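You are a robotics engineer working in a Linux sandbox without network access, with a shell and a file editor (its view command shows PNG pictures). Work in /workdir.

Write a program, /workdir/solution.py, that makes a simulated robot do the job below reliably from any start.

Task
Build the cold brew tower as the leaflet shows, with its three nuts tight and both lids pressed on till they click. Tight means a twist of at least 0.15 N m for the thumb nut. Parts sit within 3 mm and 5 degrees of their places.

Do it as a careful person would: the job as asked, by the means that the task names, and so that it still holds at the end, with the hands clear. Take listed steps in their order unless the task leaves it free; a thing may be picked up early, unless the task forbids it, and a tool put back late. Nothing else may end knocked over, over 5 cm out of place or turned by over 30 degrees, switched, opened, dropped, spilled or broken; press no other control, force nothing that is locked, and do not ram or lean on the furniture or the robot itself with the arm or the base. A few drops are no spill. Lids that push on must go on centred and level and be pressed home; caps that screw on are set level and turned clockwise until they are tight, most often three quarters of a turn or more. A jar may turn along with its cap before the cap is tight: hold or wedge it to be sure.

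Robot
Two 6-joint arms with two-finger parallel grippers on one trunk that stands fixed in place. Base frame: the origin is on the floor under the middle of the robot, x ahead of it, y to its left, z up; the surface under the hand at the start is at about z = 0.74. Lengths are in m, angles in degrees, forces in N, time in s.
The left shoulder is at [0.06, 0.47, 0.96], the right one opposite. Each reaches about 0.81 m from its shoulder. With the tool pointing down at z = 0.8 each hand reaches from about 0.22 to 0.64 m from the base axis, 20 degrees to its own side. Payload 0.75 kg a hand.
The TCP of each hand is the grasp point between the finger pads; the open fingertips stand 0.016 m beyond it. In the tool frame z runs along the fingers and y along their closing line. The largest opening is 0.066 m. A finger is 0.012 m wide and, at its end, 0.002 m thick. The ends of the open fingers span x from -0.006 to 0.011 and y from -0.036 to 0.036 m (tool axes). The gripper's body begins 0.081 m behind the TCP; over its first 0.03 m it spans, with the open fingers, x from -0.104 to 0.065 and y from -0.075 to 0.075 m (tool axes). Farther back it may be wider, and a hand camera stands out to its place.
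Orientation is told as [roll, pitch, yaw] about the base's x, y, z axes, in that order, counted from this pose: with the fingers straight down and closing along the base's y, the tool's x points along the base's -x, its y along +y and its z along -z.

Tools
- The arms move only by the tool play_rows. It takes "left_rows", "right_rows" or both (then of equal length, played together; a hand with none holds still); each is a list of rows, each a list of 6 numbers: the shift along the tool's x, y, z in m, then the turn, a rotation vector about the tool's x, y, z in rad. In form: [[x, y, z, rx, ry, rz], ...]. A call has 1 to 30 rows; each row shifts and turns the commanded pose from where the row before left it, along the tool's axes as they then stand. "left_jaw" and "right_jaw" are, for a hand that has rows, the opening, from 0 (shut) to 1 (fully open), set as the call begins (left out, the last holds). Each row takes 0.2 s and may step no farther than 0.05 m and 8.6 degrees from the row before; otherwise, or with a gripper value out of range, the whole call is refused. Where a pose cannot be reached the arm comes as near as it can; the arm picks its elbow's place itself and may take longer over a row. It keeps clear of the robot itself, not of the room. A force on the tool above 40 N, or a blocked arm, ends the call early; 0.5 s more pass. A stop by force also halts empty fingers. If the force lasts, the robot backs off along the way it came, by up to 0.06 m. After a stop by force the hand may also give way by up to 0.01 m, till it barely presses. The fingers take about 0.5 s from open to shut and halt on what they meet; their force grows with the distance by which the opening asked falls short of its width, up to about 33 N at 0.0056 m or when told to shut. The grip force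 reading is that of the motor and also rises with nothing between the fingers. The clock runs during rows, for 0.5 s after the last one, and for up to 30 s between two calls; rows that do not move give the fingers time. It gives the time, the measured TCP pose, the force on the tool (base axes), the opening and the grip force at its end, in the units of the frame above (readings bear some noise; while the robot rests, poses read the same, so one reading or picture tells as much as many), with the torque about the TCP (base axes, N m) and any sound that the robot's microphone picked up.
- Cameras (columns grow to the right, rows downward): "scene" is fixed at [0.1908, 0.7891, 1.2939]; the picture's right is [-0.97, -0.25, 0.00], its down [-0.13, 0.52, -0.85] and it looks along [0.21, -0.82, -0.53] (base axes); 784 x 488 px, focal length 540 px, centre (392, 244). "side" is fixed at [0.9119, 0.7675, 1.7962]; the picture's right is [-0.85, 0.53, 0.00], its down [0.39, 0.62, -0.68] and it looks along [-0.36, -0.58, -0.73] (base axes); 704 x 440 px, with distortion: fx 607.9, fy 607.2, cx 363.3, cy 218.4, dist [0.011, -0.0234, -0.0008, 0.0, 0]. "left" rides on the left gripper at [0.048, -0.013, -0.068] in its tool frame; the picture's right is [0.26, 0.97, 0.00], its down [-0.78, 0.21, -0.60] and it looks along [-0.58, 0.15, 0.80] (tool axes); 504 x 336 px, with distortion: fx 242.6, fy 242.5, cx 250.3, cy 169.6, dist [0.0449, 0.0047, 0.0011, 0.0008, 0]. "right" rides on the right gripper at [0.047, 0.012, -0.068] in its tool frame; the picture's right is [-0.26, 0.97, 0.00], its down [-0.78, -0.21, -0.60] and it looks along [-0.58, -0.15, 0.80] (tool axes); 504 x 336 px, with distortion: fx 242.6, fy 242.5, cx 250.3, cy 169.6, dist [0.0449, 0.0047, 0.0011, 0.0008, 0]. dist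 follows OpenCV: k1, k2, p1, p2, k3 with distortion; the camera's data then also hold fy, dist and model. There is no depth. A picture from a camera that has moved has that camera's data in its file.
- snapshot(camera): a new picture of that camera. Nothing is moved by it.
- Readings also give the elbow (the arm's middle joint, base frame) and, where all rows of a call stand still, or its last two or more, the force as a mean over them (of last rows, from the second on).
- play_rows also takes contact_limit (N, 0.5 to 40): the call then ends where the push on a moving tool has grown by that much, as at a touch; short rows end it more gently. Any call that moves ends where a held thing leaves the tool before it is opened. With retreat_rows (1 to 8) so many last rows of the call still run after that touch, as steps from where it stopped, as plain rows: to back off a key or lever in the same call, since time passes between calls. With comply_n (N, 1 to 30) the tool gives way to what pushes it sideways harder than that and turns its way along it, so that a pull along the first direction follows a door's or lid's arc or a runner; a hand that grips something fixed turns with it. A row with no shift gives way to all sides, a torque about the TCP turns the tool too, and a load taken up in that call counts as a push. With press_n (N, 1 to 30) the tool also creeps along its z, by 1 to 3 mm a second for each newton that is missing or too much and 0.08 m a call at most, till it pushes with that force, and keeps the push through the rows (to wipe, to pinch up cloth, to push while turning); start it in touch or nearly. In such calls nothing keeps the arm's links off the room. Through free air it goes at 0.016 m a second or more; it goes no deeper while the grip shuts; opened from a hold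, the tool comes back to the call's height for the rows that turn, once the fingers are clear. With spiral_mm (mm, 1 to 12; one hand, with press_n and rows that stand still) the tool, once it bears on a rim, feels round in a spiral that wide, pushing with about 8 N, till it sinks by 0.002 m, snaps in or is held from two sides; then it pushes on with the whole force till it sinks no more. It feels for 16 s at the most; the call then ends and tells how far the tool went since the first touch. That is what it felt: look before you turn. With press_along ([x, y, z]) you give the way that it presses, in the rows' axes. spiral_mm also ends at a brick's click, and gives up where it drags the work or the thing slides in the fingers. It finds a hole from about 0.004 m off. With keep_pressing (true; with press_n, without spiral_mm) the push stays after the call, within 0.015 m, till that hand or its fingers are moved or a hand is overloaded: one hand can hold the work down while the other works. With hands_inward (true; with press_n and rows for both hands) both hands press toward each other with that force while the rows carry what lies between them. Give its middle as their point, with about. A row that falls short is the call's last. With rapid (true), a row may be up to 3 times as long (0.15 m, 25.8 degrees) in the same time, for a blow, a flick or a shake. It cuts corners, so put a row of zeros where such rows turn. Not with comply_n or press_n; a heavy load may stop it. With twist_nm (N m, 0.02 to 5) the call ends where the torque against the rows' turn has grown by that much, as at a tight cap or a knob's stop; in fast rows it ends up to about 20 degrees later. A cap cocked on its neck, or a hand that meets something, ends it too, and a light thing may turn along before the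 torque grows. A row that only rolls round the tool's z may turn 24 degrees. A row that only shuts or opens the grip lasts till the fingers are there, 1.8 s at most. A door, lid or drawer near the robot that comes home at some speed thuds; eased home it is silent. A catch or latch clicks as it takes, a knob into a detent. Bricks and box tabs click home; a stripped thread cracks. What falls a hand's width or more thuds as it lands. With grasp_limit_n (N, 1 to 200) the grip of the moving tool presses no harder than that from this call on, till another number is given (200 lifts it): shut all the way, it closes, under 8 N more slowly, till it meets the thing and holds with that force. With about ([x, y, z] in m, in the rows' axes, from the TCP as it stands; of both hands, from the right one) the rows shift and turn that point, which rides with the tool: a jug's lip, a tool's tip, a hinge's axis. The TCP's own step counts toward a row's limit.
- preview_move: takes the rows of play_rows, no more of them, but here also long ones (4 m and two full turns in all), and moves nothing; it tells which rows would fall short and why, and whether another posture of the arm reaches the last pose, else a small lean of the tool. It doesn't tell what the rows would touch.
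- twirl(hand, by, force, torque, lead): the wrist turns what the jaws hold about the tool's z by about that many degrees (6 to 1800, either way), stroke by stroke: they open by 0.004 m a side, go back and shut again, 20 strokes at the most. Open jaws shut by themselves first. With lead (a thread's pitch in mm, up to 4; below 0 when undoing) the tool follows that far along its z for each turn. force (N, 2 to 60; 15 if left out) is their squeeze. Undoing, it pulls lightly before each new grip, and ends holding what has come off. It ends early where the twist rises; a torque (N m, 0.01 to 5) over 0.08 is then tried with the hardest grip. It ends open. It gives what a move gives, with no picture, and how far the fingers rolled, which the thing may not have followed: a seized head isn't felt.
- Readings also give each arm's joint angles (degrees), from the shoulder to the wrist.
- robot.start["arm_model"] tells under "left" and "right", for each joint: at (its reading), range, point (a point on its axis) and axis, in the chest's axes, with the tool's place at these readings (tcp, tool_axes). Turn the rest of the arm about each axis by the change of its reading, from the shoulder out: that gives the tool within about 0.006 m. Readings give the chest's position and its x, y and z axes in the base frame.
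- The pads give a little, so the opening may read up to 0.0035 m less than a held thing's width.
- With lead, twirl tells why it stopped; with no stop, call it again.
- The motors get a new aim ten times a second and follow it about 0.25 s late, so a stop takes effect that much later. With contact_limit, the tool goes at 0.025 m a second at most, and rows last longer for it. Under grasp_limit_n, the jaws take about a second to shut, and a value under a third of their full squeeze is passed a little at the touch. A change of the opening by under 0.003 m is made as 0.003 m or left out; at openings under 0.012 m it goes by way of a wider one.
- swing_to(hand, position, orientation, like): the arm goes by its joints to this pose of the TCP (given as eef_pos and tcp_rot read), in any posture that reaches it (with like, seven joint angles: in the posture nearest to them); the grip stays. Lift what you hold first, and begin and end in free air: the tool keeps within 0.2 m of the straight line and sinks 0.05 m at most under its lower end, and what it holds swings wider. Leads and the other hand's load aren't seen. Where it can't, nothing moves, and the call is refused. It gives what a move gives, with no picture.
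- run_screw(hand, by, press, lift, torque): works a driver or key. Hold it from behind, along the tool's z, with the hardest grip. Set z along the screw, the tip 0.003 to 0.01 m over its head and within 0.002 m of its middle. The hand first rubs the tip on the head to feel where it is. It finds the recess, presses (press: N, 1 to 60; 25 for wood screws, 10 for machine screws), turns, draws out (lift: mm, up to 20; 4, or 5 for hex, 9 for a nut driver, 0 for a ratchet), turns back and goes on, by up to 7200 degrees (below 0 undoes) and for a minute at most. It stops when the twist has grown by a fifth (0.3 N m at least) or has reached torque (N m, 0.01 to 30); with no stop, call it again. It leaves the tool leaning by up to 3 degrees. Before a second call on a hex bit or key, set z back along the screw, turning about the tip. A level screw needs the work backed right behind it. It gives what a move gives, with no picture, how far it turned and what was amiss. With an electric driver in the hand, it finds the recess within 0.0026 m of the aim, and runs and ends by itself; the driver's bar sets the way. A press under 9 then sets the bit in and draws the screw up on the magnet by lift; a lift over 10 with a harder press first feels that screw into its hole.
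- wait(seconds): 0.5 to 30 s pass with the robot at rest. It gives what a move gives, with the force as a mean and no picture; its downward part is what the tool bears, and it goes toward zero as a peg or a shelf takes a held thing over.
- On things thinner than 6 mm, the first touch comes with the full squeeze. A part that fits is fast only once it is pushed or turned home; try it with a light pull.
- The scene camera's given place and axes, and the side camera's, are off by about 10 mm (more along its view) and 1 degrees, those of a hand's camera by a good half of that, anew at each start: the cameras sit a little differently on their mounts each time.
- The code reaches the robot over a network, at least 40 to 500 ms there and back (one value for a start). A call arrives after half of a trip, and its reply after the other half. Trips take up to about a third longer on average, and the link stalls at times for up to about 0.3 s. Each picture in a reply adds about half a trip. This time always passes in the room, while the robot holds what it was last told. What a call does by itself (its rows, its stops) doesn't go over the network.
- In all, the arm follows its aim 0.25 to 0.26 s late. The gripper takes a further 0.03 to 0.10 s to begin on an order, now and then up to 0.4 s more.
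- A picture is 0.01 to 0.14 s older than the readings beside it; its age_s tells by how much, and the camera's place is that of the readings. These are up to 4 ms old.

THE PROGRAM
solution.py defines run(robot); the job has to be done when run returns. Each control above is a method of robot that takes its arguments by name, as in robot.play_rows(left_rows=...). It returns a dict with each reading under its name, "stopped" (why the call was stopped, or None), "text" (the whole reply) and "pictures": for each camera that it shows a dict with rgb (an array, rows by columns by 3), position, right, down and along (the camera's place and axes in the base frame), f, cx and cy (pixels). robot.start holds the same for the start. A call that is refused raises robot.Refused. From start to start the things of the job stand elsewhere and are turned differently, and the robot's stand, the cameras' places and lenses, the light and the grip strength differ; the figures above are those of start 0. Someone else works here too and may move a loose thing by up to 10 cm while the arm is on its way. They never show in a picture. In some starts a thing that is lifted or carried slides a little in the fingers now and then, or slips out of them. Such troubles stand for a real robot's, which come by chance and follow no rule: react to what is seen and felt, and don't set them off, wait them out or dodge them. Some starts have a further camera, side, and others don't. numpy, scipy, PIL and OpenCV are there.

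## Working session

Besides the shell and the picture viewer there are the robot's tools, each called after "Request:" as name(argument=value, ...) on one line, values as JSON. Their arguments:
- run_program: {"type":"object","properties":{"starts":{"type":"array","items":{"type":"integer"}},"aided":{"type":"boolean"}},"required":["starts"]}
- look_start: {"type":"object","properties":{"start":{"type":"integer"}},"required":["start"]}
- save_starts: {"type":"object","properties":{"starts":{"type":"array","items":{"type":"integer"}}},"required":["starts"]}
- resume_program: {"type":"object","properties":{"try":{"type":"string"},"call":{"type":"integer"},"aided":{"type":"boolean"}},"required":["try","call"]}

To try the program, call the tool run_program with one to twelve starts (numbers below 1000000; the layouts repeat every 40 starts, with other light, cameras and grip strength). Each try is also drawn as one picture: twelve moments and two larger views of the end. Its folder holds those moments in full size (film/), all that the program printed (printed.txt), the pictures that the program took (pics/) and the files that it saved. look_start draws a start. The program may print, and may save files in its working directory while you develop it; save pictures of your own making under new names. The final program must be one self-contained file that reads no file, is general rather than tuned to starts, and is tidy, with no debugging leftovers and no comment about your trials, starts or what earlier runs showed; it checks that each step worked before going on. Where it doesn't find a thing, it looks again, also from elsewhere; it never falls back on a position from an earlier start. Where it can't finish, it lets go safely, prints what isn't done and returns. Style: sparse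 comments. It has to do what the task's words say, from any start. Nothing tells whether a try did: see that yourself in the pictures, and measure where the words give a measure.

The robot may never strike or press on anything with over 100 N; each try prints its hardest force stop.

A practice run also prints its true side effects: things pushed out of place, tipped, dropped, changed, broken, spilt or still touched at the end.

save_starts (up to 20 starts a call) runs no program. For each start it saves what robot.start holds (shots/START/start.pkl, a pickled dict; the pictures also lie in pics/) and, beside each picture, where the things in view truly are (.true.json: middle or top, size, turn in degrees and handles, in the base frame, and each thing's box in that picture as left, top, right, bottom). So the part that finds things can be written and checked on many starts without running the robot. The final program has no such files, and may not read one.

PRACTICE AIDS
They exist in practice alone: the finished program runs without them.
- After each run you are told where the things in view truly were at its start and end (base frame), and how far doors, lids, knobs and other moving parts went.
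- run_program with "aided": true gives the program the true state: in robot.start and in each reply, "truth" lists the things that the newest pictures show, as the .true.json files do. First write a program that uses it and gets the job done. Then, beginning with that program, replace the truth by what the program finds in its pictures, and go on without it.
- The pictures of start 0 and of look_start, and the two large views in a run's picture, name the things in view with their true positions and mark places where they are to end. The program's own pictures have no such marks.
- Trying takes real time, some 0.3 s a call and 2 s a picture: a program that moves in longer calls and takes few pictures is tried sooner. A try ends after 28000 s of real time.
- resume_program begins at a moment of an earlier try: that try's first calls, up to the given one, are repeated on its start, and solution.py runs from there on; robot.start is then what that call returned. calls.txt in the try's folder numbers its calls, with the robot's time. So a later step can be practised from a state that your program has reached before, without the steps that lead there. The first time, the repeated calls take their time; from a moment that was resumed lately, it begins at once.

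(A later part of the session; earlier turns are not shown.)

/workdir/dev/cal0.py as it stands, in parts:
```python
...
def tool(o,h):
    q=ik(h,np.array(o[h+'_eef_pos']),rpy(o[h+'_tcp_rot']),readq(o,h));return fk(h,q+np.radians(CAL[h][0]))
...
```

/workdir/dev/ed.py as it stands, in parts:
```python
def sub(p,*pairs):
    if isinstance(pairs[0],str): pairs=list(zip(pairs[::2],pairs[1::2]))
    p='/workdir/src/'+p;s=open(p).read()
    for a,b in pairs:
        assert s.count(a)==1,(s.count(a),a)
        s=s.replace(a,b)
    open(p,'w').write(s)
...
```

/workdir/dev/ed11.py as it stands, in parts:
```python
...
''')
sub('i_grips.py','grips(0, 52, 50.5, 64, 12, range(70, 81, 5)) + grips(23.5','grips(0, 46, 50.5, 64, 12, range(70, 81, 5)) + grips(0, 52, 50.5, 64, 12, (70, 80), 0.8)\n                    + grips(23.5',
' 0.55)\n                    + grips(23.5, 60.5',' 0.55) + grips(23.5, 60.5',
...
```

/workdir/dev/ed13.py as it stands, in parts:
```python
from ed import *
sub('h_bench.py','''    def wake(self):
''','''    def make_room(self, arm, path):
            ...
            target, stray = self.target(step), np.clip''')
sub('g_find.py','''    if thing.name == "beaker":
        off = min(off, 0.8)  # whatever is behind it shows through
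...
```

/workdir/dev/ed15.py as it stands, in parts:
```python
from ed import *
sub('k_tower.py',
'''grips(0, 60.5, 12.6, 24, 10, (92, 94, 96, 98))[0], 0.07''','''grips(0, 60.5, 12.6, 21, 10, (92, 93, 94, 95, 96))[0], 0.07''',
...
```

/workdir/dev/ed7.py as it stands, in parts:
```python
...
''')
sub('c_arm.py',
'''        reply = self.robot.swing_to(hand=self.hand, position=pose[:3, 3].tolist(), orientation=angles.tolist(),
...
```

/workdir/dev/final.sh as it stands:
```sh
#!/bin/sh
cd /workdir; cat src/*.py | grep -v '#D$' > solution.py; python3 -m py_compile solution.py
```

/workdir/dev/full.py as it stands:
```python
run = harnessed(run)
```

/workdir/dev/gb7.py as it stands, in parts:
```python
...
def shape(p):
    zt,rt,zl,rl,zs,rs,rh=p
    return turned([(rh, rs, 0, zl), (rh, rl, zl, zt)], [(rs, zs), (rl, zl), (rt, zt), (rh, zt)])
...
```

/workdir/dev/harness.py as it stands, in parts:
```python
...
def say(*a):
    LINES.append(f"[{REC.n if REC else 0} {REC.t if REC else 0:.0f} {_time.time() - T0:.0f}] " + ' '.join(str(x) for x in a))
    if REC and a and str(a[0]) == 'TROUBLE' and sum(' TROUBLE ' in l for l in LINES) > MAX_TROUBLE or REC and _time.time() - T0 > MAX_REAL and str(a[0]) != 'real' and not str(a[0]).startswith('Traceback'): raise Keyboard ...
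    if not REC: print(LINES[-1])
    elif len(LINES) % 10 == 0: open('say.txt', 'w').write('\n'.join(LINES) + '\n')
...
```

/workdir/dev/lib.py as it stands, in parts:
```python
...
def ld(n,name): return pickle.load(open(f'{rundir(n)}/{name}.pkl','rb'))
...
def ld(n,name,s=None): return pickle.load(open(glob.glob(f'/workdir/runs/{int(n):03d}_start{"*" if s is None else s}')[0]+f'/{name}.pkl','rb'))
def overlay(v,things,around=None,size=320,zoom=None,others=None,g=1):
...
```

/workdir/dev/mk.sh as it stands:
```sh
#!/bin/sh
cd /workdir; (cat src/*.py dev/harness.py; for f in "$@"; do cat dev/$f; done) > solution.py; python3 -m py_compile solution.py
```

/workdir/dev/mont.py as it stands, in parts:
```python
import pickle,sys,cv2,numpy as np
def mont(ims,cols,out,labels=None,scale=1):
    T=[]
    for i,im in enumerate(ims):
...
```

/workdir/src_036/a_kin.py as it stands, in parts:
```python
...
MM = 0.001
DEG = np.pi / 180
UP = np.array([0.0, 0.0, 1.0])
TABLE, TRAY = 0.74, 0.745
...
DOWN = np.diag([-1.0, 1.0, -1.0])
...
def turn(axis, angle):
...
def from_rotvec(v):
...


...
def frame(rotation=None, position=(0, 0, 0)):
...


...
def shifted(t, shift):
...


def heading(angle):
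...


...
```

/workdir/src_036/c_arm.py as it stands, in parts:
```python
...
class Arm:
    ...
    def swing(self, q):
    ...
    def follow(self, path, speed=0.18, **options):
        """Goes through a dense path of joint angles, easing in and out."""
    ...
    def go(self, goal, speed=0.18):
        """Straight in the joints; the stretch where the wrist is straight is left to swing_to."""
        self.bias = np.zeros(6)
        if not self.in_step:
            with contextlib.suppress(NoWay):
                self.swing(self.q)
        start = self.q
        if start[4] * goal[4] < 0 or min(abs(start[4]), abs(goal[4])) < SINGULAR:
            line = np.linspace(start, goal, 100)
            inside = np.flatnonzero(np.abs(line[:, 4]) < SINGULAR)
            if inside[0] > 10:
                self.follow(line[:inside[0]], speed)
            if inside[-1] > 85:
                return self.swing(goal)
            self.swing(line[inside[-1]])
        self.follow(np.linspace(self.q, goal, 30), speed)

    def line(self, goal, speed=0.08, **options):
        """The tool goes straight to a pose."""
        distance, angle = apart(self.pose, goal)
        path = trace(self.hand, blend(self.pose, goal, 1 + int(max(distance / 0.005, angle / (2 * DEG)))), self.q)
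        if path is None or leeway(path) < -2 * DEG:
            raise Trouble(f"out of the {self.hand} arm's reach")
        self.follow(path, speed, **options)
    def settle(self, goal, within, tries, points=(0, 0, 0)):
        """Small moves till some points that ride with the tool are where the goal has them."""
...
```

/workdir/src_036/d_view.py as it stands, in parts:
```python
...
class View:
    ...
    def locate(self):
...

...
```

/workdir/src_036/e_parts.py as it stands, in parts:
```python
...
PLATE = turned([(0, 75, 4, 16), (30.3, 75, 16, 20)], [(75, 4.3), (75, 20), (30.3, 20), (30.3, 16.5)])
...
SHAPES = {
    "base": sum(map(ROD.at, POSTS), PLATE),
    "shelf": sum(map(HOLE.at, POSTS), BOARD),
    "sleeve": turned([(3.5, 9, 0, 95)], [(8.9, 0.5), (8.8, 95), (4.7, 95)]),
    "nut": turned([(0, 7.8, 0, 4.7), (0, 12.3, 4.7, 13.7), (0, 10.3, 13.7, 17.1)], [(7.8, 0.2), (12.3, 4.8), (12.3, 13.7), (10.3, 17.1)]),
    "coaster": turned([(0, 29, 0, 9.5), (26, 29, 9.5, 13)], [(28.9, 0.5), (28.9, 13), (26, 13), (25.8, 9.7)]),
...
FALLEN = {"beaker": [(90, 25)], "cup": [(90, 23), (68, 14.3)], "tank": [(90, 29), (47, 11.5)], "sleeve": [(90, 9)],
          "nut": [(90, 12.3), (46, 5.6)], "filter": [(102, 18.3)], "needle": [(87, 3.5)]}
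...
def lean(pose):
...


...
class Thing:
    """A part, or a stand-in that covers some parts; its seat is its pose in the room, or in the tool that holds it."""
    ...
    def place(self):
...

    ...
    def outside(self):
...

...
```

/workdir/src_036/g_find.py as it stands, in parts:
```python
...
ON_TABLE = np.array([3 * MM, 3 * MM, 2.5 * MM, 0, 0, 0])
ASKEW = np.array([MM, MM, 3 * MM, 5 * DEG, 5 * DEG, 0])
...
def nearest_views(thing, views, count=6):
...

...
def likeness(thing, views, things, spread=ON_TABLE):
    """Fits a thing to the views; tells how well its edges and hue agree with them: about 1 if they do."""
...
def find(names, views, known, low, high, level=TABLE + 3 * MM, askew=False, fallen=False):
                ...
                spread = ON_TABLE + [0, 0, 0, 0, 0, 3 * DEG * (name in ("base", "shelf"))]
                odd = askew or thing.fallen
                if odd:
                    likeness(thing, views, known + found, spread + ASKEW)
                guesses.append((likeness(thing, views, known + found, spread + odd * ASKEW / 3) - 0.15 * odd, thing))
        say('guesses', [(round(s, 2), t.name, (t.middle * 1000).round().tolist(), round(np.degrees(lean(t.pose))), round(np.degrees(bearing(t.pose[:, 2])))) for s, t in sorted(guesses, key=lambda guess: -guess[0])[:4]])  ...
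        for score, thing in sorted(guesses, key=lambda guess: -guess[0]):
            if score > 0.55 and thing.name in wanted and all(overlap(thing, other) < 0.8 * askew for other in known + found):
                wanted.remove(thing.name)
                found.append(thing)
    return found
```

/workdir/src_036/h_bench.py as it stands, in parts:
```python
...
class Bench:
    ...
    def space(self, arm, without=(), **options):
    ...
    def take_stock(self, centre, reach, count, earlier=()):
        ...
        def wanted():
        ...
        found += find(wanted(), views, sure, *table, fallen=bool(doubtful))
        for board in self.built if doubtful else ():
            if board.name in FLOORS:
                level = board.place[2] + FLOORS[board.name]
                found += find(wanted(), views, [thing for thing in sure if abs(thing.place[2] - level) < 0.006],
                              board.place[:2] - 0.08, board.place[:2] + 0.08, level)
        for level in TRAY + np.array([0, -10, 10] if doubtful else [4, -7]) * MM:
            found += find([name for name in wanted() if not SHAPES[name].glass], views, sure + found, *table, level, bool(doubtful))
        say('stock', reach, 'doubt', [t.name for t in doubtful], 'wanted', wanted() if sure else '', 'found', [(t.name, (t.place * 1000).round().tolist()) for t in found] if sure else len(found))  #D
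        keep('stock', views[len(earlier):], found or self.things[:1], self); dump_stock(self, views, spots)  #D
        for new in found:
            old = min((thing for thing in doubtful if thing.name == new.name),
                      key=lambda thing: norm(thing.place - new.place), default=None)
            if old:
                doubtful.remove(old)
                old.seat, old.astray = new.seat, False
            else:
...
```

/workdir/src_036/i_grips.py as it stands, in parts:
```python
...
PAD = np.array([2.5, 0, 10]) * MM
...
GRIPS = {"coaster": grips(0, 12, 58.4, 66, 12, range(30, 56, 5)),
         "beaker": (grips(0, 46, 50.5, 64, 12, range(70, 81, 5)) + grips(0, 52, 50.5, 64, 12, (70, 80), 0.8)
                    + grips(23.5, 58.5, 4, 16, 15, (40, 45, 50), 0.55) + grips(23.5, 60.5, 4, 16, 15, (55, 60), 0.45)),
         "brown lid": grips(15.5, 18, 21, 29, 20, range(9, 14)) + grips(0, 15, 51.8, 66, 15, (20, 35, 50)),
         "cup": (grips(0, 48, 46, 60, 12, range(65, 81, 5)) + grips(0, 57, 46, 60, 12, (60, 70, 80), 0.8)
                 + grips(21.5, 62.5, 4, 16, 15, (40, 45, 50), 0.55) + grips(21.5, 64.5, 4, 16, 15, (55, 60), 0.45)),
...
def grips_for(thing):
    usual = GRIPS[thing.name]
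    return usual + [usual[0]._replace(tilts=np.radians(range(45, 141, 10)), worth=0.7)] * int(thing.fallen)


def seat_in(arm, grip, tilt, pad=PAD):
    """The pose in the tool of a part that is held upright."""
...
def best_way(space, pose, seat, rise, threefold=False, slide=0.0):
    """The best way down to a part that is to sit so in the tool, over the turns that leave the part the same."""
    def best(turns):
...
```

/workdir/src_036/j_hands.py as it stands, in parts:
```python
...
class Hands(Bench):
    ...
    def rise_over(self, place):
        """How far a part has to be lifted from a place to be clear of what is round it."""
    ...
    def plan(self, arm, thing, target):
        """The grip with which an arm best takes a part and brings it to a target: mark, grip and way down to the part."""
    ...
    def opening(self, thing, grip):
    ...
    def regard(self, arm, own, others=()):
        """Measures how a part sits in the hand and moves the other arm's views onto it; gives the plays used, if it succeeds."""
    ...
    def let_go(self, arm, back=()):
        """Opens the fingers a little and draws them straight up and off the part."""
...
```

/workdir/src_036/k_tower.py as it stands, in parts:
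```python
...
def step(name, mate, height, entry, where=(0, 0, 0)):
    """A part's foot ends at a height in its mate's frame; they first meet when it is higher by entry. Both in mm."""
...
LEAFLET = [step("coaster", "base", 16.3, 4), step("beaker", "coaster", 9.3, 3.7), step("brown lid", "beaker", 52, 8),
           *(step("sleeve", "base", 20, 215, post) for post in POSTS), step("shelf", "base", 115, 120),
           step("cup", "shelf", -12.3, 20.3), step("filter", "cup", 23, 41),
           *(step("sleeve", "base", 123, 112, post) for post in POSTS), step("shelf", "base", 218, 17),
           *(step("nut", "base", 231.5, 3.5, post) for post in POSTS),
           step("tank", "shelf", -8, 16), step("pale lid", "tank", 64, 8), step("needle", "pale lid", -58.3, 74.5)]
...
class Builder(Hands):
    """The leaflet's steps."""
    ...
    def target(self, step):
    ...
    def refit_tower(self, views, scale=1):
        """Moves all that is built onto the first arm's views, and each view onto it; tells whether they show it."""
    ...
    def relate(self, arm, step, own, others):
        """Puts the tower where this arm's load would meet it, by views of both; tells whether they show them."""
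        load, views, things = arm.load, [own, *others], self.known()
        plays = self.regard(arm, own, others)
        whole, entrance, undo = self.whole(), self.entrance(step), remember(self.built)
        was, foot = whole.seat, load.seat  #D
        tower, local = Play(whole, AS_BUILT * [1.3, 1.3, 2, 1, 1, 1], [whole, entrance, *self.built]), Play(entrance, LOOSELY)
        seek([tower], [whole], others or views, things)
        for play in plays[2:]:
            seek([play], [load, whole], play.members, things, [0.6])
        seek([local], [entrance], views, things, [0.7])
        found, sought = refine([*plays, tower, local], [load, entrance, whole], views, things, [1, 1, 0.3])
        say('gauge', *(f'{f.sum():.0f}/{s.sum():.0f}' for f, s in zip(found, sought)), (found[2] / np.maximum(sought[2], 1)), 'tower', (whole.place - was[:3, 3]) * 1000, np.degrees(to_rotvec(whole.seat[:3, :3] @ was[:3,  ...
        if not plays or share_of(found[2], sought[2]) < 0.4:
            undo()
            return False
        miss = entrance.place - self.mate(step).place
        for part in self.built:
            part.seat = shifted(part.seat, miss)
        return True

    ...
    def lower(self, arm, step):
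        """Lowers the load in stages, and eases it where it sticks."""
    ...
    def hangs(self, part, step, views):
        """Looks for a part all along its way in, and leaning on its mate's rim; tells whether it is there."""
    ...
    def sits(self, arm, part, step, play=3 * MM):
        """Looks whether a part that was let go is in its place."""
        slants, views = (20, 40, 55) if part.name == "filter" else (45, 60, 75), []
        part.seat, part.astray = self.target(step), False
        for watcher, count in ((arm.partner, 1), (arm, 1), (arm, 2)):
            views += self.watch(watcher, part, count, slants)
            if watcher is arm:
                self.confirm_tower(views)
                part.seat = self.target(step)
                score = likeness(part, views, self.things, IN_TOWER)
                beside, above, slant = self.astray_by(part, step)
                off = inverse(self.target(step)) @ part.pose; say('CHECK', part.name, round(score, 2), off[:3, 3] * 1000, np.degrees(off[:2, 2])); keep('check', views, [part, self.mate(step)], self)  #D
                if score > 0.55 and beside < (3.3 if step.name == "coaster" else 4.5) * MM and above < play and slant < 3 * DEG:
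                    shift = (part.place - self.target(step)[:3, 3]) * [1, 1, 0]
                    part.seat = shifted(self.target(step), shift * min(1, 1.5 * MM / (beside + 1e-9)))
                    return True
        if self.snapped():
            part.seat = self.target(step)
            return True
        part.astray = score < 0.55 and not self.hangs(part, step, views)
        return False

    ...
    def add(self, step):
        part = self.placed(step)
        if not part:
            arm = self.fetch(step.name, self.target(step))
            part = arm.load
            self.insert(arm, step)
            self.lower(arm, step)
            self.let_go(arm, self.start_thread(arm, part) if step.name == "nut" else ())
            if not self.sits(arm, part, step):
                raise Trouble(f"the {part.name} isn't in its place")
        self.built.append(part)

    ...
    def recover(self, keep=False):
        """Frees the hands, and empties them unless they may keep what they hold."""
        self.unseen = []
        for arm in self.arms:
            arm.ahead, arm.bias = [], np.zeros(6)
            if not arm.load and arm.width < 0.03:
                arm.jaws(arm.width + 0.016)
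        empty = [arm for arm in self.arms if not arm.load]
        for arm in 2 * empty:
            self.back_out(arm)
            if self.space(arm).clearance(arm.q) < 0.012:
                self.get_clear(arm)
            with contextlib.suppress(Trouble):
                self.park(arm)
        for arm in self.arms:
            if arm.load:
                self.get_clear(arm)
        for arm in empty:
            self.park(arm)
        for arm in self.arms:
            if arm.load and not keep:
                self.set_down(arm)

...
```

```bash
cd /workdir; grep -n "CHECK \|TROUBLE\|hangs\|ODD\|inspect\|stock\|guesses" runs/036_start225/say.txt | cut -c1-230 | sed -n 5,60p; echo; grep -n "CHECK \|TROUBLE\|hangs\|ODD\|inspect\|stock\|guesses" runs/036_start233/say.txt | cut -c1-260 | sed -n 5,30p; grep -l "CHECK brown lid 0.84" runs/03*/say.txt
```

```text
28:[185 419 544] CHECK coaster 0.94 [ 0.31 -0.79 -0.45] [-0.24 -0.1 ]
31:[193 439 559] inspect beaker 0.92 [-0.91  1.97 -2.31] [ 615.66 -208.57  739.75]
53:[246 544 706] CHECK beaker 1.03 [ 1.84  1.22 -0.09] [0.56 0.88]
56:[253 562 721] inspect brown lid 1.09 [-0.32  0.72  2.02] [ 342.45 -262.91  743.12]
88:[349 791 1068] ODD play_rows {'heard': 'thud'}
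90:[351 793 1071] CHECK brown lid 0.61 [ 1.29  2.64 -0.92] [ 0.27 -0.46]
104:[372 838 1114] TROUBLE Trouble("the brown lid doesn't snap on")
109:[384 870 1138] CHECK brown lid 0.72 [0.36 1.34 1.25] [-0.55  0.72]
124:[407 915 1184] TROUBLE Trouble("the brown lid doesn't snap on")
129:[420 951 1213] CHECK brown lid 0.69 [ 0.96  3.62 -0.9 ] [-0.62 -1.52]
144:[445 1003 1262] TROUBLE Trouble("the brown lid doesn't snap on")
149:[457 1036 1289] CHECK brown lid 0.63 [-0.54  2.61  2.5 ] [-0.63  1.03]
164:[480 1081 1336] TROUBLE Trouble("the brown lid doesn't snap on")
169:[492 1113 1362] CHECK brown lid 0.56 [-0.03  2.68 -1.81] [-0.98  0.35]
184:[513 1158 1416] TROUBLE Trouble("the brown lid doesn't snap on")
189:[526 1194 1452] CHECK brown lid 0.61 [ 0.19  2.98 -0.69] [-0.36 -0.34]
204:[549 1245 1514] TROUBLE Trouble("the brown lid doesn't snap on")
209:[562 1279 1545] CHECK brown lid 0.53 [-2.01  2.01  2.36] [0.29 0.14]
211:[571 1299 1565] CHECK brown lid 0.58 [-0.67  0.5   0.66] [ 0.8  -0.51]
226:[598 1354 1618] TROUBLE Trouble("the brown lid doesn't snap on")
231:[611 1388 1645] CHECK brown lid 0.53 [-1.92  0.36 -0.58] [-0.07  0.65]
233:[617 1400 1656] CHECK brown lid 0.54 [-2.13  1.76 -1.29] [-0.3   0.13]
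234:[617 1400 1673] hangs 1.14 [ 4.71 10.77  6.73] 37.58685130795109 [1.14 1.04 0.63 0.62 0.61 0.59 0.59 0.58]
235:[625 1432 1693] inspect brown lid 1.0 [-0.98 -1.06 -1.69] [358.87  -9.76 820.81]
244:[658 1529 1887] inspect brown lid 0.73 [-0.16 -3.89  2.01] [470.94 -58.35 737.1 ]
249:[670 1556 1921] ODD play_rows {'stopped': 'stopped in row 9 (right hand): the held thing left the tool; the commanded pose is now the measured one', 'stopped in row 9 (right hand)': 'the held thing left the tool; the commanded
251:[670 1556 1921] TROUBLE Halted('the brown lid has slipped from the fingers')

30:[200 440 558] CHECK coaster 0.74 [-0.84  1.48 -1.94] [-0.48  1.09]
33:[207 458 571] inspect beaker 0.79 [-2.7  -0.86  2.36] [ 530.58 -186.54  742.57]
60:[273 582 750] CHECK beaker 0.92 [ 1.47  0.19 -0.12] [0.4  1.52]
63:[280 603 769] inspect brown lid 1.07 [-0.67  0.45  1.  ] [ 336.36 -304.32  744.35]
97:[386 840 1105] ODD play_rows {'heard': 'thud'}
99:[388 842 1108] CHECK brown lid 0.17 [-2.48 -4.46 -2.05] [-1.24 -0.41]
101:[393 855 1120] CHECK brown lid 0.11 [-0.08 -1.57  0.76] [-1.37 -1.4 ]
102:[393 855 1133] hangs 0.17 [ 1.42 -0.56  7.83] 24.353816780769918 [0.17 0.17 0.17 0.16 0.16 0.15 0.15 0.14]
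103:[393 855 1133] TROUBLE Trouble("the brown lid isn't in its place")
108:[406 904 1166] CHECK brown lid 0.14 [-1.56 -0.46  3.06] [-0.99 -1.24]
110:[417 928 1190] CHECK brown lid 0.16 [-0.07  1.9  -1.01] [-2.15 -2.68]
111:[417 928 1203] hangs 0.16 [1.95 0.55 8.45] 22.51264252806993 [0.16 0.16 0.16 0.15 0.15 0.15 0.15 0.15]
112:[434 977 1237] guesses [(np.float64(0.54), 'brown lid', [265.0, -70.0, 752.0], 0, 0), (np.float64(0.22), 'brown lid', [256.0, -53.0, 754.0], 0, 0), (np.float64(0.09), 'brown lid', [265.0, -132.0, 750.0], 0, 0), (np.float64(0.08), 'brown lid', [224.0, -179.
113:[434 977 1245] stock 0.16 doubt ['brown lid'] wanted ['brown lid'] found []
114:[452 1020 1275] guesses [(np.float64(0.54), 'brown lid', [266.0, -70.0, 754.0], 0, 0), (np.float64(0.26), 'brown lid', [257.0, -53.0, 754.0], 0, 0), (np.float64(0.1), 'brown lid', [211.0, -227.0, 752.0], 0, 0), (np.float64(0.09), 'brown lid', [215.0, -288.
115:[452 1020 1287] stock 0.25 doubt ['brown lid'] wanted ['brown lid'] found []
116:[486 1092 1346] guesses [(np.float64(0.54), 'brown lid', [266.0, -70.0, 754.0], 0, 0), (np.float64(0.2), 'brown lid', [687.0, -588.0, 754.0], 0, 0), (np.float64(0.17), 'brown lid', [650.0, 306.0, 751.0], 0, 0), (np.float64(0.14), 'brown lid', [661.0, -277.
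117:[486 1092 1446] guesses [(np.float64(0.48), 'cup', [640.0, -281.0, 773.0], 0, 0), (np.float64(0.46), 'cup', [663.0, -11.0, 757.0], 97, 4), (np.float64(0.43), 'cup', [663.0, -11.0, 757.0], 97, 4), (np.float64(0.37), 'cup', [658.0, -15.0, 764.0], 66, 147)]
118:[486 1092 1485] stock 2.0 doubt ['brown lid', 'cup'] wanted ['brown lid', 'cup'] found []
119:[486 1092 1485] TROUBLE Trouble('the brown lid is nowhere to be seen')
124:[496 1151 1525] CHECK brown lid 0.21 [-1.69 -1.63  1.56] [-0.74 -0.11]
126:[507 1174 1546] CHECK brown lid 0.17 [-1.6   0.79 -0.51] [-1.64 -2.45]
127:[507 1174 1567] hangs 0.2 [ 1.93 -0.68  8.09] 22.687240800818284 [0.2  0.2  0.19 0.19 0.18 0.18 0.18 0.18]
128:[523 1222 1600] guesses [(np.float64(0.57), 'brown lid', [268.0, -70.0, 754.0], 0, 0), (np.float64(0.36), 'brown lid', [260.0, -52.0, 753.0], 0, 0), (np.float64(0.16), 'brown lid', [204.0, 153.0, 753.0], 0, 0), (np.float64(0.12), 'brown lid', [214.0, 136.0
129:[523 1222 1607] stock 0.16 doubt ['brown lid'] wanted ['brown lid'] found []
130:[541 1266 1638] guesses [(np.float64(0.56), 'brown lid', [267.0, -70.0, 754.0], 0, 0), (np.float64(0.29), 'brown lid', [260.0, -52.0, 752.0], 0, 0), (np.float64(0.12), 'brown lid', [205.0, 135.0, 752.0], 0, 0), (np.float64(0.1), 'brown lid', [269.0, 212.0,
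runs/031_start115/say.txt
```

```bash
cd /workdir/dev; export OMP_NUM_THREADS=1; python3 - <<'E'
from ed import *
sub('c_arm.py',"""        self.follow(np.linspace(self.q, goal, 30), speed)

    def line""","""        self.follow(np.linspace(self.q, goal, 30), speed)
        if np.abs(self.q - goal).max() > 1.8 * DEG:  # rows may be cut short unannounced
            say('RESYNC', self.hand, np.degrees(self.q - goal))  #D
            self.in_step = False
            with contextlib.suppress(NoWay):
                self.swing(goal)

    def line""")
sub('k_tower.py',"""        load, views, things = arm.load, [own, *others], self.known()
        plays = self.regard(arm, own, others)
""","""        load, views, things = arm.load, [own, *others], self.known()
        if others:
            self.refit_tower(views)
            own.locate()
        plays = self.regard(arm, own, others)
""","""            arm.ahead, arm.bias = [], np.zeros(6)
""","""            arm.ahead, arm.bias, arm.in_step = [], np.zeros(6), False
""")
E
cat > m15.py <<'E'
from lib import *
b,views,spots,truth=ld(36,'stock434',233)
for t in b.things: t.shape=SHAPES[t.name]
print(b.built[0].place, TRAY, TABLE)
known=[t for t in b.things if t.name!='brown lid']
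t=Thing('brown lid',frame(None,[.265,-.070,.744]))
V=nearest_views(t,views)
res=[]
t0=time.process_time()
for slant,side in itertools.product(np.radians([12,24,36]),np.radians(range(0,360,45))):
    t.seat=frame(from_rotvec(slant*heading(side)),[.265,-.070,.752])@frame(None,-0.008*UP)
    t.seat=shifted(t.seat,(b.built[0].place[2]+0.003-t.outside[:,2].min())*UP)
    s=likeness(t,V,known,ON_TABLE+ASKEW)
    res.append((s,np.degrees(slant),np.degrees(side),t.seat))
print(time.process_time()-t0)
res.sort(key=lambda r:-r[0])
for r in res[:6]: print(np.round(r[:3],2),r[3][:3,3]*1000,np.degrees(lean(r[3])))
t.seat=res[0][3]
mont([overlay(v,[t],t,size=260,others=known) for v in V],6,'/workdir/pics/m.png',[str(i) for i in range(len(V))])
E
python3 m15.py
```

```text
[ 0.34 -0.02  0.74] 0.745 0.74
4.883009386
[  0.8  36.  315. ] [273.44 -64.87 748.17] 38.66553103812191
[  0.76  36.   270.  ] [274.49 -66.6  747.69] 36.71594028445855
[  0.71  24.   270.  ] [272.6  -67.67 747.55] 29.59517160955975
[  0.67  12.   315.  ] [268.42 -68.   746.26] 13.759630417642244
[  0.67  24.   315.  ] [270.79 -66.12 746.94] 24.233918094941448
[  0.65  12.   270.  ] [267.98 -69.28 745.87] 13.307110246543555
```

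View /workdir/pics/m.png

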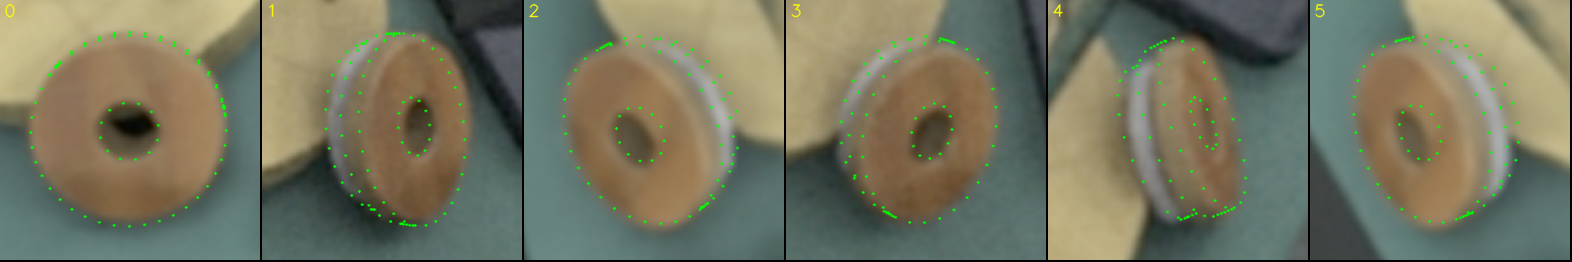

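```bash
cd /workdir/dev; export OMP_NUM_THREADS=1; python3 - <<'E'
from ed import *
sub('g_find.py',"""                wanted.remove(thing.name)
                found.append(thing)
    return found
""","""                wanted.remove(thing.name)
                found.append(thing)
    return found


def propped(name, views, known, base):
    \"\"\"A list with a flat part, if the views show it leaning on the base's rim.\"\"\"
    guesses = []
    for side, slant in itertools.product(np.radians(range(0, 360, 9)), np.radians([27, 38, 49])):
        toe = base.place + (PLATE.radius + PLATE.height / np.tan(slant)) * heading(side)
        thing = Thing(name, frame(turn(2, side) @ turn(1, slant), toe) @ frame(None, -SHAPES[name].rims[0, 2] * heading(0)))
        if likeness(thing, views, known, ON_TABLE + ASKEW) > 0.5:
            guesses.append((likeness(thing, views, known, ON_TABLE + ASKEW / 2), thing))
    say('propped', [(round(s, 2), (t.place * 1000).round().tolist(), round(np.degrees(lean(t.pose)))) for s, t in guesses])  #D
    return [thing for score, thing in sorted(guesses, key=lambda guess: -guess[0])[:1] if score > 0.7]
""")
sub('h_bench.py',"""        say('stock', reach,""","""        for name in {"coaster", "brown lid", "pale lid"}.intersection(wanted()) if doubtful else ():
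            found += propped(name, views, sure + found, self.built[0])
        say('stock', reach,""")
E
cat > m16.py <<'E'
from lib import *
b,views,spots,truth=ld(36,sys.argv[1],233)
for t in b.things: t.shape=SHAPES[t.name]
known=[t for t in b.things if t.name!='brown lid']
t0=time.process_time()
F=propped('brown lid',views,known,b.built[0]); print(time.process_time()-t0)
t=F[0]; V=nearest_views(t,views)
mont([overlay(v,[t],t,size=260,others=known) for v in V],6,'/workdir/pics/m.png',[str(i) for i in range(len(V))])
lid=[x for x in b.things if x.name=='brown lid'][0]; lid.seat,lid.astray=t.seat,False
for a in b.arms:
    mark,grip,way=b.plan(a,lid,b.target(LEAFLET[2])); print(a.hand,mark,grip and grip[:3],way and np.degrees(lean(way.tool@frame(DOWN))))
print(time.process_time()-t0)
E
python3 m16.py stock434
```

```text
[0 0 23] propped [(np.float64(0.67), [267.0, -68.0, 748.0], 21), (np.float64(0.9), [273.0, -66.0, 749.0], 44), (np.float64(0.9), [274.0, -66.0, 749.0], 45), (np.float64(0.71), [271.0, -66.0, 746.0], 24), (np.float64(0.88), [274.0, -66.0, 750.0], 44), (np.float64(0.87), [273.0, -66.0, 749.0], 44)]
23.204591996999998
left 0.0 None None
right 0.0 None None
28.583001574
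```

View /workdir/pics/m.png

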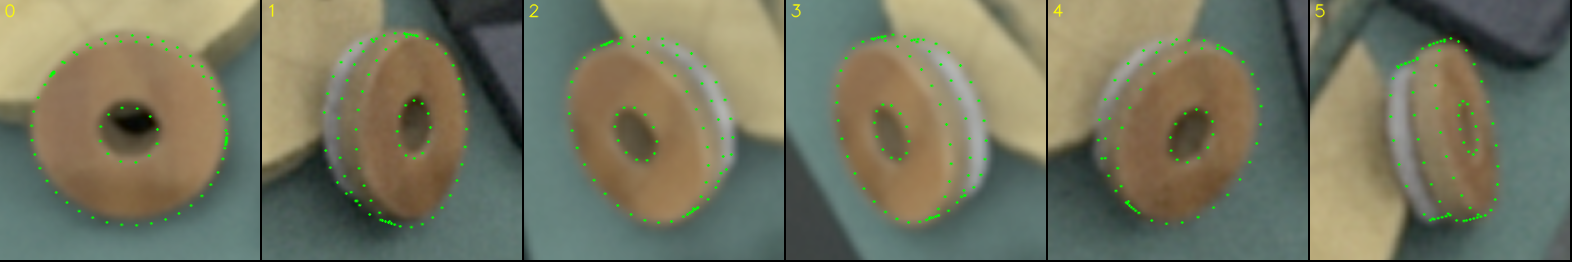

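```bash
cd /workdir/dev; export OMP_NUM_THREADS=1; cat > m17.py <<'E'
from lib import *
b,views,spots,truth=ld(36,'stock434',233)
for t in b.things: t.shape=SHAPES[t.name]
base=b.built[0]; print(base.place*1000)
lid=[x for x in b.things if x.name=='brown lid'][0]; lid.astray=False
for side in (215,0,60,120,180,270,300):
  slant=44*DEG; toe=base.place+(.075+.02/np.tan(slant))*heading(side*DEG)
  lid.seat=frame(turn(2,side*DEG)@turn(1,slant),toe)@frame(None,[-.0232,0,0])
  out=[]
  for arm in b.arms:
    thing=lid; best=(-9,)
    pad = PAD + 3 * MM * UP * (thing.fallen and not thing.shape.glass)
    for grip in grips_for(thing):
        here = b.space(arm, [thing], width=b.opening(thing, grip), other=False)
        for tilt in grip.tilts:
            take = best_way(here, thing.pose, seat_in(arm, grip, tilt, pad), b.rise_over(thing.place))
            if take.mark>best[0]: best=(round(take.mark,2),grip.aside,round(np.degrees(tilt)),round(np.degrees(lean(take.tool@frame(DOWN)))))
    out.append(best)
  print(side,lid.place*1000,round(b.rise_over(lid.place),3),out,flush=True)
E
python3 m17.py
```

```text
[337.2  -19.38 737.9 ]
215 [272.47 -64.7  754.02] 0.233 [(np.float64(0.61), -0.0155, 45, 7), (np.float64(1.24), -0.0155, 45, 1)]
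0 [416.22 -19.38 754.02] 0.233 [(np.float64(-0.14), -0.0155, 95, 52), (np.float64(0.27), -0.0155, 45, 11)]
60 [376.71  49.06 754.02] 0.233 [(np.float64(1.3), 0.0, 35, 9), (np.float64(-0.19), -0.0155, 65, 26)]
120 [297.69  49.06 754.02] 0.233 [(np.float64(-1.0), 0.0, 20, 63), (np.float64(-0.1), 0.0, 50, 13)]
180 [258.17 -19.38 754.02] 0.233 [(np.float64(1.26), 0.0, 35, 9), (np.float64(4.64), -0.0155, 45, 88)]
270 [337.2  -98.4  754.02] 0.233 [(np.float64(-0.18), -0.0155, 65, 25), (np.float64(1.3), 0.0, 35, 9)]
300 [376.71 -87.81 754.02] 0.233 [(np.float64(-0.26), -0.0155, 95, 52), (np.float64(1.3), 0.0, 50, 6)]
```

```bash
cd /workdir/dev; export OMP_NUM_THREADS=1; python3 - <<'E'
from ed import *
sub('i_grips.py',"""    usual = GRIPS[thing.name]
    return usual + [usual[0]._replace(tilts=np.radians(range(45, 141, 10)), worth=0.7)] * int(thing.fallen)
""","""    usual = GRIPS[thing.name]
    if thing.name in FALLEN:
        return usual + [usual[0]._replace(tilts=np.radians(range(45, 141, 10)), worth=0.7)] * int(thing.fallen)
    return usual + [usual[-1]._replace(tilts=np.radians([0, 10]), worth=0.7)] * int(lean(thing.pose) > 20 * DEG)
""")
E
sed -i 's/^  out=\[\]/  out=[]/; s/for side in (215,0,60,120,180,270,300)/for side in (215,240,0,30,90,120,150)/' m17.py; python3 m17.py
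```

```text
[337.2  -19.38 737.9 ]
215 [272.47 -64.7  754.02] 0.233 [(np.float64(-0.35), 0.0, 50, 11), (np.float64(1.12), 0.0, 35, 17)]
240 [297.69 -87.81 754.02] 0.233 [(-9,), (np.float64(-1.04), 0.0, 20, 63)]
0 [416.22 -19.38 754.02] 0.233 [(-9,), (np.float64(-0.15), 0.0, 50, 15)]
30 [405.63  20.13 754.02] 0.233 [(np.float64(1.09), 0.0, 35, 17), (-9,)]
90 [337.2   59.64 754.02] 0.233 [(np.float64(1.3), 0.0, 35, 9), (-9,)]
120 [297.69  49.06 754.02] 0.233 [(np.float64(-1.0), 0.0, 20, 63), (np.float64(-0.1), 0.0, 50, 13)]
150 [268.76  20.13 754.02] 0.233 [(np.float64(1.03), 0.0, 35, 17), (np.float64(0.51), 0.0, 35, 9)]
```

```bash
cd /workdir/dev; export OMP_NUM_THREADS=1; python3 - <<'E'
from ed import *
sub('i_grips.py',"""    if thing.name in FALLEN:
        return usual + [usual[0]._replace(tilts=np.radians(range(45, 141, 10)), worth=0.7)] * int(thing.fallen)
    return usual + [usual[-1]._replace(tilts=np.radians([0, 10]), worth=0.7)] * int(lean(thing.pose) > 20 * DEG)
""","""    return usual + [usual[0]._replace(tilts=np.radians(range(45, 141, 10)), worth=0.7)] * int(thing.fallen and thing.name in FALLEN)
""")
sub('k_tower.py',"""            self.lower(arm, step)
            self.let_go(""","""            if "lid" in step.name:
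                arm.settle(arm.pose, 0.0, 1)  # under a side load, the lid would hook on a finger
            else:
                self.lower(arm, step)
            self.let_go(""",
"""                if score > 0.55 and beside < (3.3 if step.name == "coaster" else 4.5) * MM and above < play and slant < 3 * DEG:
                    shift = (part.place - self.target(step)[:3, 3]) * [1, 1, 0]
                    part.seat""","""                shift = (part.place - self.target(step)[:3, 3]) * [1, 1, 0]
                there = score > 0.55 and beside < (3.3 if step.name == "coaster" else 4.5) * MM and above < play and slant < 3 * DEG
                if there and not ("lid" in step.name and score < 0.8 and self.hangs(part, step, views)):
                    part.seat""")
E
cd ..; diff -r src src_036; cat dev/noscrew.py dev/r2.py; sed -n 1,400p runs/036_start233/calls.txt | sed -n '380,396p' | cut -c1-200; dev/lg.sh 36 233 273 393 180 | grep -v viewpoints
```

```text
diff -r src/c_arm.py src_036/c_arm.py
153,157d152
<         if np.abs(self.q - goal).max() > 1.8 * DEG:  # rows may be cut short unannounced
<             say('RESYNC', self.hand, np.degrees(self.q - goal))  #D
<             self.in_step = False
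<             with contextlib.suppress(NoWay):
<                 self.swing(goal)
diff -r src/g_find.py src_036/g_find.py
177,188d176
< 
< 
< def propped(name, views, known, base):
<     """A list with a flat part, if the views show it leaning on the base's rim."""
<     guesses = []
<     for side, slant in itertools.product(np.radians(range(0, 360, 9)), np.radians([27, 38, 49])):
<         toe = base.place + (PLATE.radius + PLATE.height / np.tan(slant)) * heading(side)
<         thing = Thing(name, frame(turn(2, side) @ turn(1, slant), toe) @ frame(None, -SHAPES[name].rims[0, 2] * heading(0)))
<         if likeness(thing, views, known, ON_TABLE + ASKEW) > 0.5:
<             guesses.append((likeness(thing, views, known, ON_TABLE + ASKEW / 2), thing))
<     say('propped', [(round(s, 2), (t.place * 1000).round().tolist(), round(np.degrees(lean(t.pose)))) for s, t in guesses])  #D
<     return [thing for score, thing in sorted(guesses, key=lambda guess: -guess[0])[:1] if score > 0.7]
diff -r src/h_bench.py src_036/h_bench.py
128,129d127
<         for name in {"coaster", "brown lid", "pale lid"}.intersection(wanted()) if doubtful else ():
<             found += propped(name, views, sure + found, self.built[0])
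diff -r src/i_grips.py src_036/i_grips.py
33c33
<     return usual + [usual[0]._replace(tilts=np.radians(range(45, 141, 10)), worth=0.7)] * int(thing.fallen and thing.name in FALLEN)
---
>     return usual + [usual[0]._replace(tilts=np.radians(range(45, 141, 10)), worth=0.7)] * int(thing.fallen)
diff -r src/k_tower.py src_036/k_tower.py
191,193d190
<         if others:
<             self.refit_tower(views)
<             own.locate()
324,326c321,322
<                 shift = (part.place - self.target(step)[:3, 3]) * [1, 1, 0]
<                 there = score > 0.55 and beside < (3.3 if step.name == "coaster" else 4.5) * MM and above < play and slant < 3 * DEG
<                 if there and not ("lid" in step.name and score < 0.8 and self.hangs(part, step, views)):
---
>                 if score > 0.55 and beside < (3.3 if step.name == "coaster" else 4.5) * MM and above < play and slant < 3 * DEG:
>                     shift = (part.place - self.target(step)[:3, 3]) * [1, 1, 0]
347,350c343
<             if "lid" in step.name:
<                 arm.settle(arm.pose, 0.0, 1)  # under a side load, the lid would hook on a finger
<             else:
<                 self.lower(arm, step)
---
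>             self.lower(arm, step)
655c648
<             arm.ahead, arm.bias, arm.in_step = [], np.zeros(6), False
---
>             arm.ahead, arm.bias = [], np.zeros(6)
Builder.screw = lambda self, step: None
MAX_TROUBLE, MAX_REAL = 8, 4200
run = steps_from('/workdir/runs/021_start4/cp_13.pkl', [13])
380 826.9 s play_rows
381 828.6 s play_rows
382 832.1 s play_rows
383 834.1 s play_rows
384 834.5 s snapshot
385 835.8 s play_rows
386 839.7 s play_rows
387 842.0 s play_rows
388 842.3 s snapshot
389 845.4 s wait
390 845.7 s snapshot
391 852.1 s play_rows
392 855.0 s play_rows
393 855.2 s snapshot
394 868.5 s play_rows
395 869.8 s swing_to
396 874.1 s play_rows
273 tower 0.7 [0.67 0.72] [654. 671.] [-3.34 2.44 0.5 ] [-0. 0.11 -0.08] 0.41 arms [-0.56 0.14 -1.02]
273 CHECK beaker 0.92 [ 1.47 0.19 -0.12] [0.4 1.52]
273 CHECKPOINT 2
273 ===== brown lid
280 inspect brown lid 1.07 [-0.67 0.45 1. ] [ 336.36 -304.32 744.35]
280 plan brown lid right 0.65 (0.0155, 12, 0.018, ([ 34., 25., 118., -11., 47., 145.]))
285 last look 0.96 0.97 [ 0. -0.04 -0.15]
290 reach [1.97 0.99 1.04] [-2.2 -1.7 0.3]
291 reach [-0.18 0.23 0.49] [-0.7 0.8 1.3]
292 grip 17.8 [-1.04 -0.46 -0.03]
294 in hand 1 [1.05] 1.09 [123.] pad [-0.79 -1.17 -2.08] foot [-0.72 -0.85 -2.09] [-0.05 1.08 -0.23] 17.8 arms [0. 0. 0.]
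294 bring 0.55 [[60.0, 26.0, 62.0, -0.0, 79.0, 1.0], [60.0, 34.0, 82.0, -0.0, 51.0, 2.0]]
303 in hand 7 [0.67 0.52 0.63 0.49 0.46 0.49 0.49] 0.6 [115. 91. 102.] pad [ 0.05 0.02 -0.29] foot [-0.48 -0.58 0.03] [ 0.92 -1.46 -0.83] 17.8 arms [ 1.14 -1.22 -2.77]
303 gauge 193/336 7/71 242/447 [0.28 0.77 0.5 ] tower [-1.71 4.08 -0.87] [-0.01 0. -0.12] local [-0.1 0.07 -0.01] foot [-0.06 -0.03 -0.02]
315 in hand 7 [0.82 0.68 0.69 0.61 0.57 0.4 0.64] 0.68 [131. 80. 148.] pad [-0.08 0.14 -0.18] foot [ 0.27 0.15 -0.44] [-1.04 0.8 -0.54] 17.8 arms [ 1.47 -1.89 -1.3 ]
315 gauge 251/355 214/587 585/1021 [0.28 0.64 0.7 ] tower [-0.65 0.57 1.25] [ 0.01 0.04 -0.11] local [-0.33 -0.12 0.14] foot [ 0.07 -0.04 -0.07]
315 off [-1.91 -2.46 13.96] 1.7 0.48
318 probed [ 0.08 -0.36 12.38] [ 1.47 1.44 -2.26] [ 0.5 -0.5 7.6]
327 in hand 3 [0.85 0.62 0.81] 0.76 [122. 160. 98.] pad [-0.04 -0.04 0.09] foot [-0.13 0.19 0.19] [ 0.29 0.84 -0.44] 17.8 arms [-1.16 -0.56 -1.59]
327 gauge 243/341 197/546 579/978 [0.26 0.74 0.65] tower [ 2.86 -2.43 -0.17] [0.02 0.05 0.01] local [-0.11 0.21 -0.14] foot [-0.02 0.04 0.09]
327 in? [ 5.64 -1.48 0.96]
337 in hand 7 [0.79 0.57 0.71 0.51 0.42 0.52 0.48] 0.66 [113. 105. 129.] pad [-0.09 0.34 0.4 ] foot [ 0.42 0.05 -0.03] [-1.65 0.13 -0.35] 17.8 arms [-2.75 3.72 -0.55]
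337 gauge 222/353 207/603 670/978 [0.5 0.75 0.72] tower [ 0.17 -5.25 0.79] [ 0.05 0.02 -0.04] local [-0.23 1.05 -0.29] foot [-0.23 -0.28 -0.21]
337 off [-1.75 9.2 22.95] 0.7 0.47
344 probed [-0.39 0.63 12.46] [-0.03 1.47 -2.56] [-1.5 -1.7 6.3]
353 in hand 7 [0.7 0.7 0.78 0.69 0.49 0.52 0.65] 0.79 [127. 123. 93.] pad [ 0.12 -0.21 0.1 ] foot [-0.01 0.36 0.3 ] [ 0.71 1.4 -0.16] 17.8 arms [-4.05 0.69 -1.74]
353 gauge 265/353 166/478 671/996 [0.42 0.72 0.79] tower [ 3.21 1.29 -1.31] [ 0.03 0.05 -0. ] local [-0.47 -0.68 -0.29] foot [-0.04 0.03 0.07]
353 in? [ 4.63 -6.39 1.83]
363 in hand 7 [0.79 0.55 0.74 0.56 0.43 0.45 0.44] 0.77 [119. 97. 125.] pad [0.08 0.23 0.15] foot [ 0.3 0.02 -0.04] [-0.8 -0.02 -0.33] 17.8 arms [-3.81 1. -1.73]
363 gauge 236/330 236/601 638/964 [0.58 0.69 0.67] tower [-0.81 0.32 0.74] [-0.01 0.03 0.2 ] local [-2.08 -0.18 -0.55] foot [-0.14 -0.08 -0.05]
363 off [ 0.55 2.19 25.52] 0.6 0.41
369 probed [-0.25 0.34 12.09] [-0.44 0.04 -8.45] [0.9 1. 1.9]
378 in hand 7 [0.68 0.69 0.66 0.64 0.44 0.42 0.64] 0.64 [110. 124. 96.] pad [ 0.58 1.24 -2.24] foot [-0.14 -1.44 -2.17] [ 0.09 -7.15 0.48] 17.8 arms [-2.71 1.3 0.44]
378 gauge 198/332 207/457 650/974 [0.59 0.77 0.64] tower [1.22 0.68 1.13] [ 0.02 -0.01 -0.34] local [-2.8 -0.8 0.28] foot [-0.4 -0.13 -0.25]
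378 in? [ 2.38 -12.72 7.46]
379 lower -2 [ 0.47 -0.07 1.27] [-4.1 -5.9 0.1]
386 ODD play_rows {'heard': 'thud'}
388 tower 0.83 [0.83 0.84] [528. 525.] [2.4 0.6 0.5] [-0.05 -0.13 0.13] 0.44 arms [-1.25 -0.5 0.6 ]
388 CHECK brown lid 0.17 [-2.48 -4.46 -2.05] [-1.24 -0.41]
393 tower 0.81 [0.83 0.84 0.85 0.72] [528. 521. 523. 522.] [0.67 0.04 0.21] [-0.04 -0.1 0.02] 0.35 arms [-0.59 -0.33 1.04]
393 CHECK brown lid 0.11 [-0.08 -1.57 0.76] [-1.37 -1.4 ]
393 hangs 0.17 [ 1.42 -0.56 7.83] 24.353816780769918 [0.17 0.17 0.17 0.16 0.16 0.15 0.15 0.14]
393 TROUBLE Trouble("the brown lid isn't in its place")
```

```bash
cd /workdir/dev; export OMP_NUM_THREADS=1; (timeout 200 python3 fake3.py 35 217 16 2>&1 | tail -12 | cut -c1-160) & (timeout 200 python3 fake3.py 35 213 2 3 2>&1 | tail -12 | cut -c1-160); wait; cat > short.py <<'E'
Builder.screw = lambda self, step: None
del LEAFLET[14:16]
MAX_TROUBLE, MAX_REAL = 6, 3900
E
cd ..; dev/final.sh; python3 dev/lint.py | tail; dev/mk.sh short.py full.py
```

```text
[121 8 1] stand [ 478.29 -121.23  742.35] 4.8 to [360.   -60.   742.35]
[121 8 2] slide [np.float64(1.16), np.float64(1.23)]
[153 74 4] stand [360.   -60.   742.35] 0.0 to [360.   -60.   742.35]
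[158 85 8] plan brown lid right 0.77 (0.0155, 11, 0.018, array([  -0.,   21.,  125.,   11.,   43., -147.]))
[168 101 8] bring 0.77 [[55.0, 22.0, 68.0, 1.0, 79.0, -6.0], [55.0, 31.0, 88.0, 1.0, 51.0, -7.0]]
[171 108 9] viewpoints 57 doubt 0.185 best 0.179
[180 125 10] viewpoints 56 doubt 0.109 best 0.106
[212 177 17] press right 0.52 13
end 19.490762001
[134 85 5] plan tank right 1.35 (0.0, 20, 0.054, array([ 8., 36., 90., -1., 34.,  2.]))
[143 95 5] bring 1.35 [[56.0, 24.0, 58.0, 2.0, 78.0, -4.0], [56.0, 23.0, 69.0, 2.0, 68.0, -5.0]]
[146 102 7] viewpoints 86 doubt 0.06 best 0.057
[155 116 9] viewpoints 85 doubt 0.066 best 0.062
[184 156 12] plan pale lid right 0.54 (0.0, 15, 0.015, array([   3.,   22.,  126.,   15.,   44., -147.]))
[193 166 12] bring 0.54 [[56.0, 28.0, 51.0, -0.0, 86.0, 0.0], [56.0, 28.0, 56.0, -0.0, 81.0, 0.0]]
[198 175 13] viewpoints 84 doubt 0.112 best 0.088
[221 200 15] press right 1.29 13
[236 225 17] plan needle right 0.5 (0.0, 70, 0.086, array([  6.,  27., 145.,  -0., -62.,   0.]))
[248 243 17] bring 0.49 [[35.0, 33.0, 53.0, 70.0, 93.0, -86.0], [35.0, 34.0, 67.0, 70.0, 88.0, -101.0]]
[255 256 19] viewpoints 134 doubt 0.116 best 0.11
end 22.836329145
[]
attrs never read []
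2667 lines; longest 143
```

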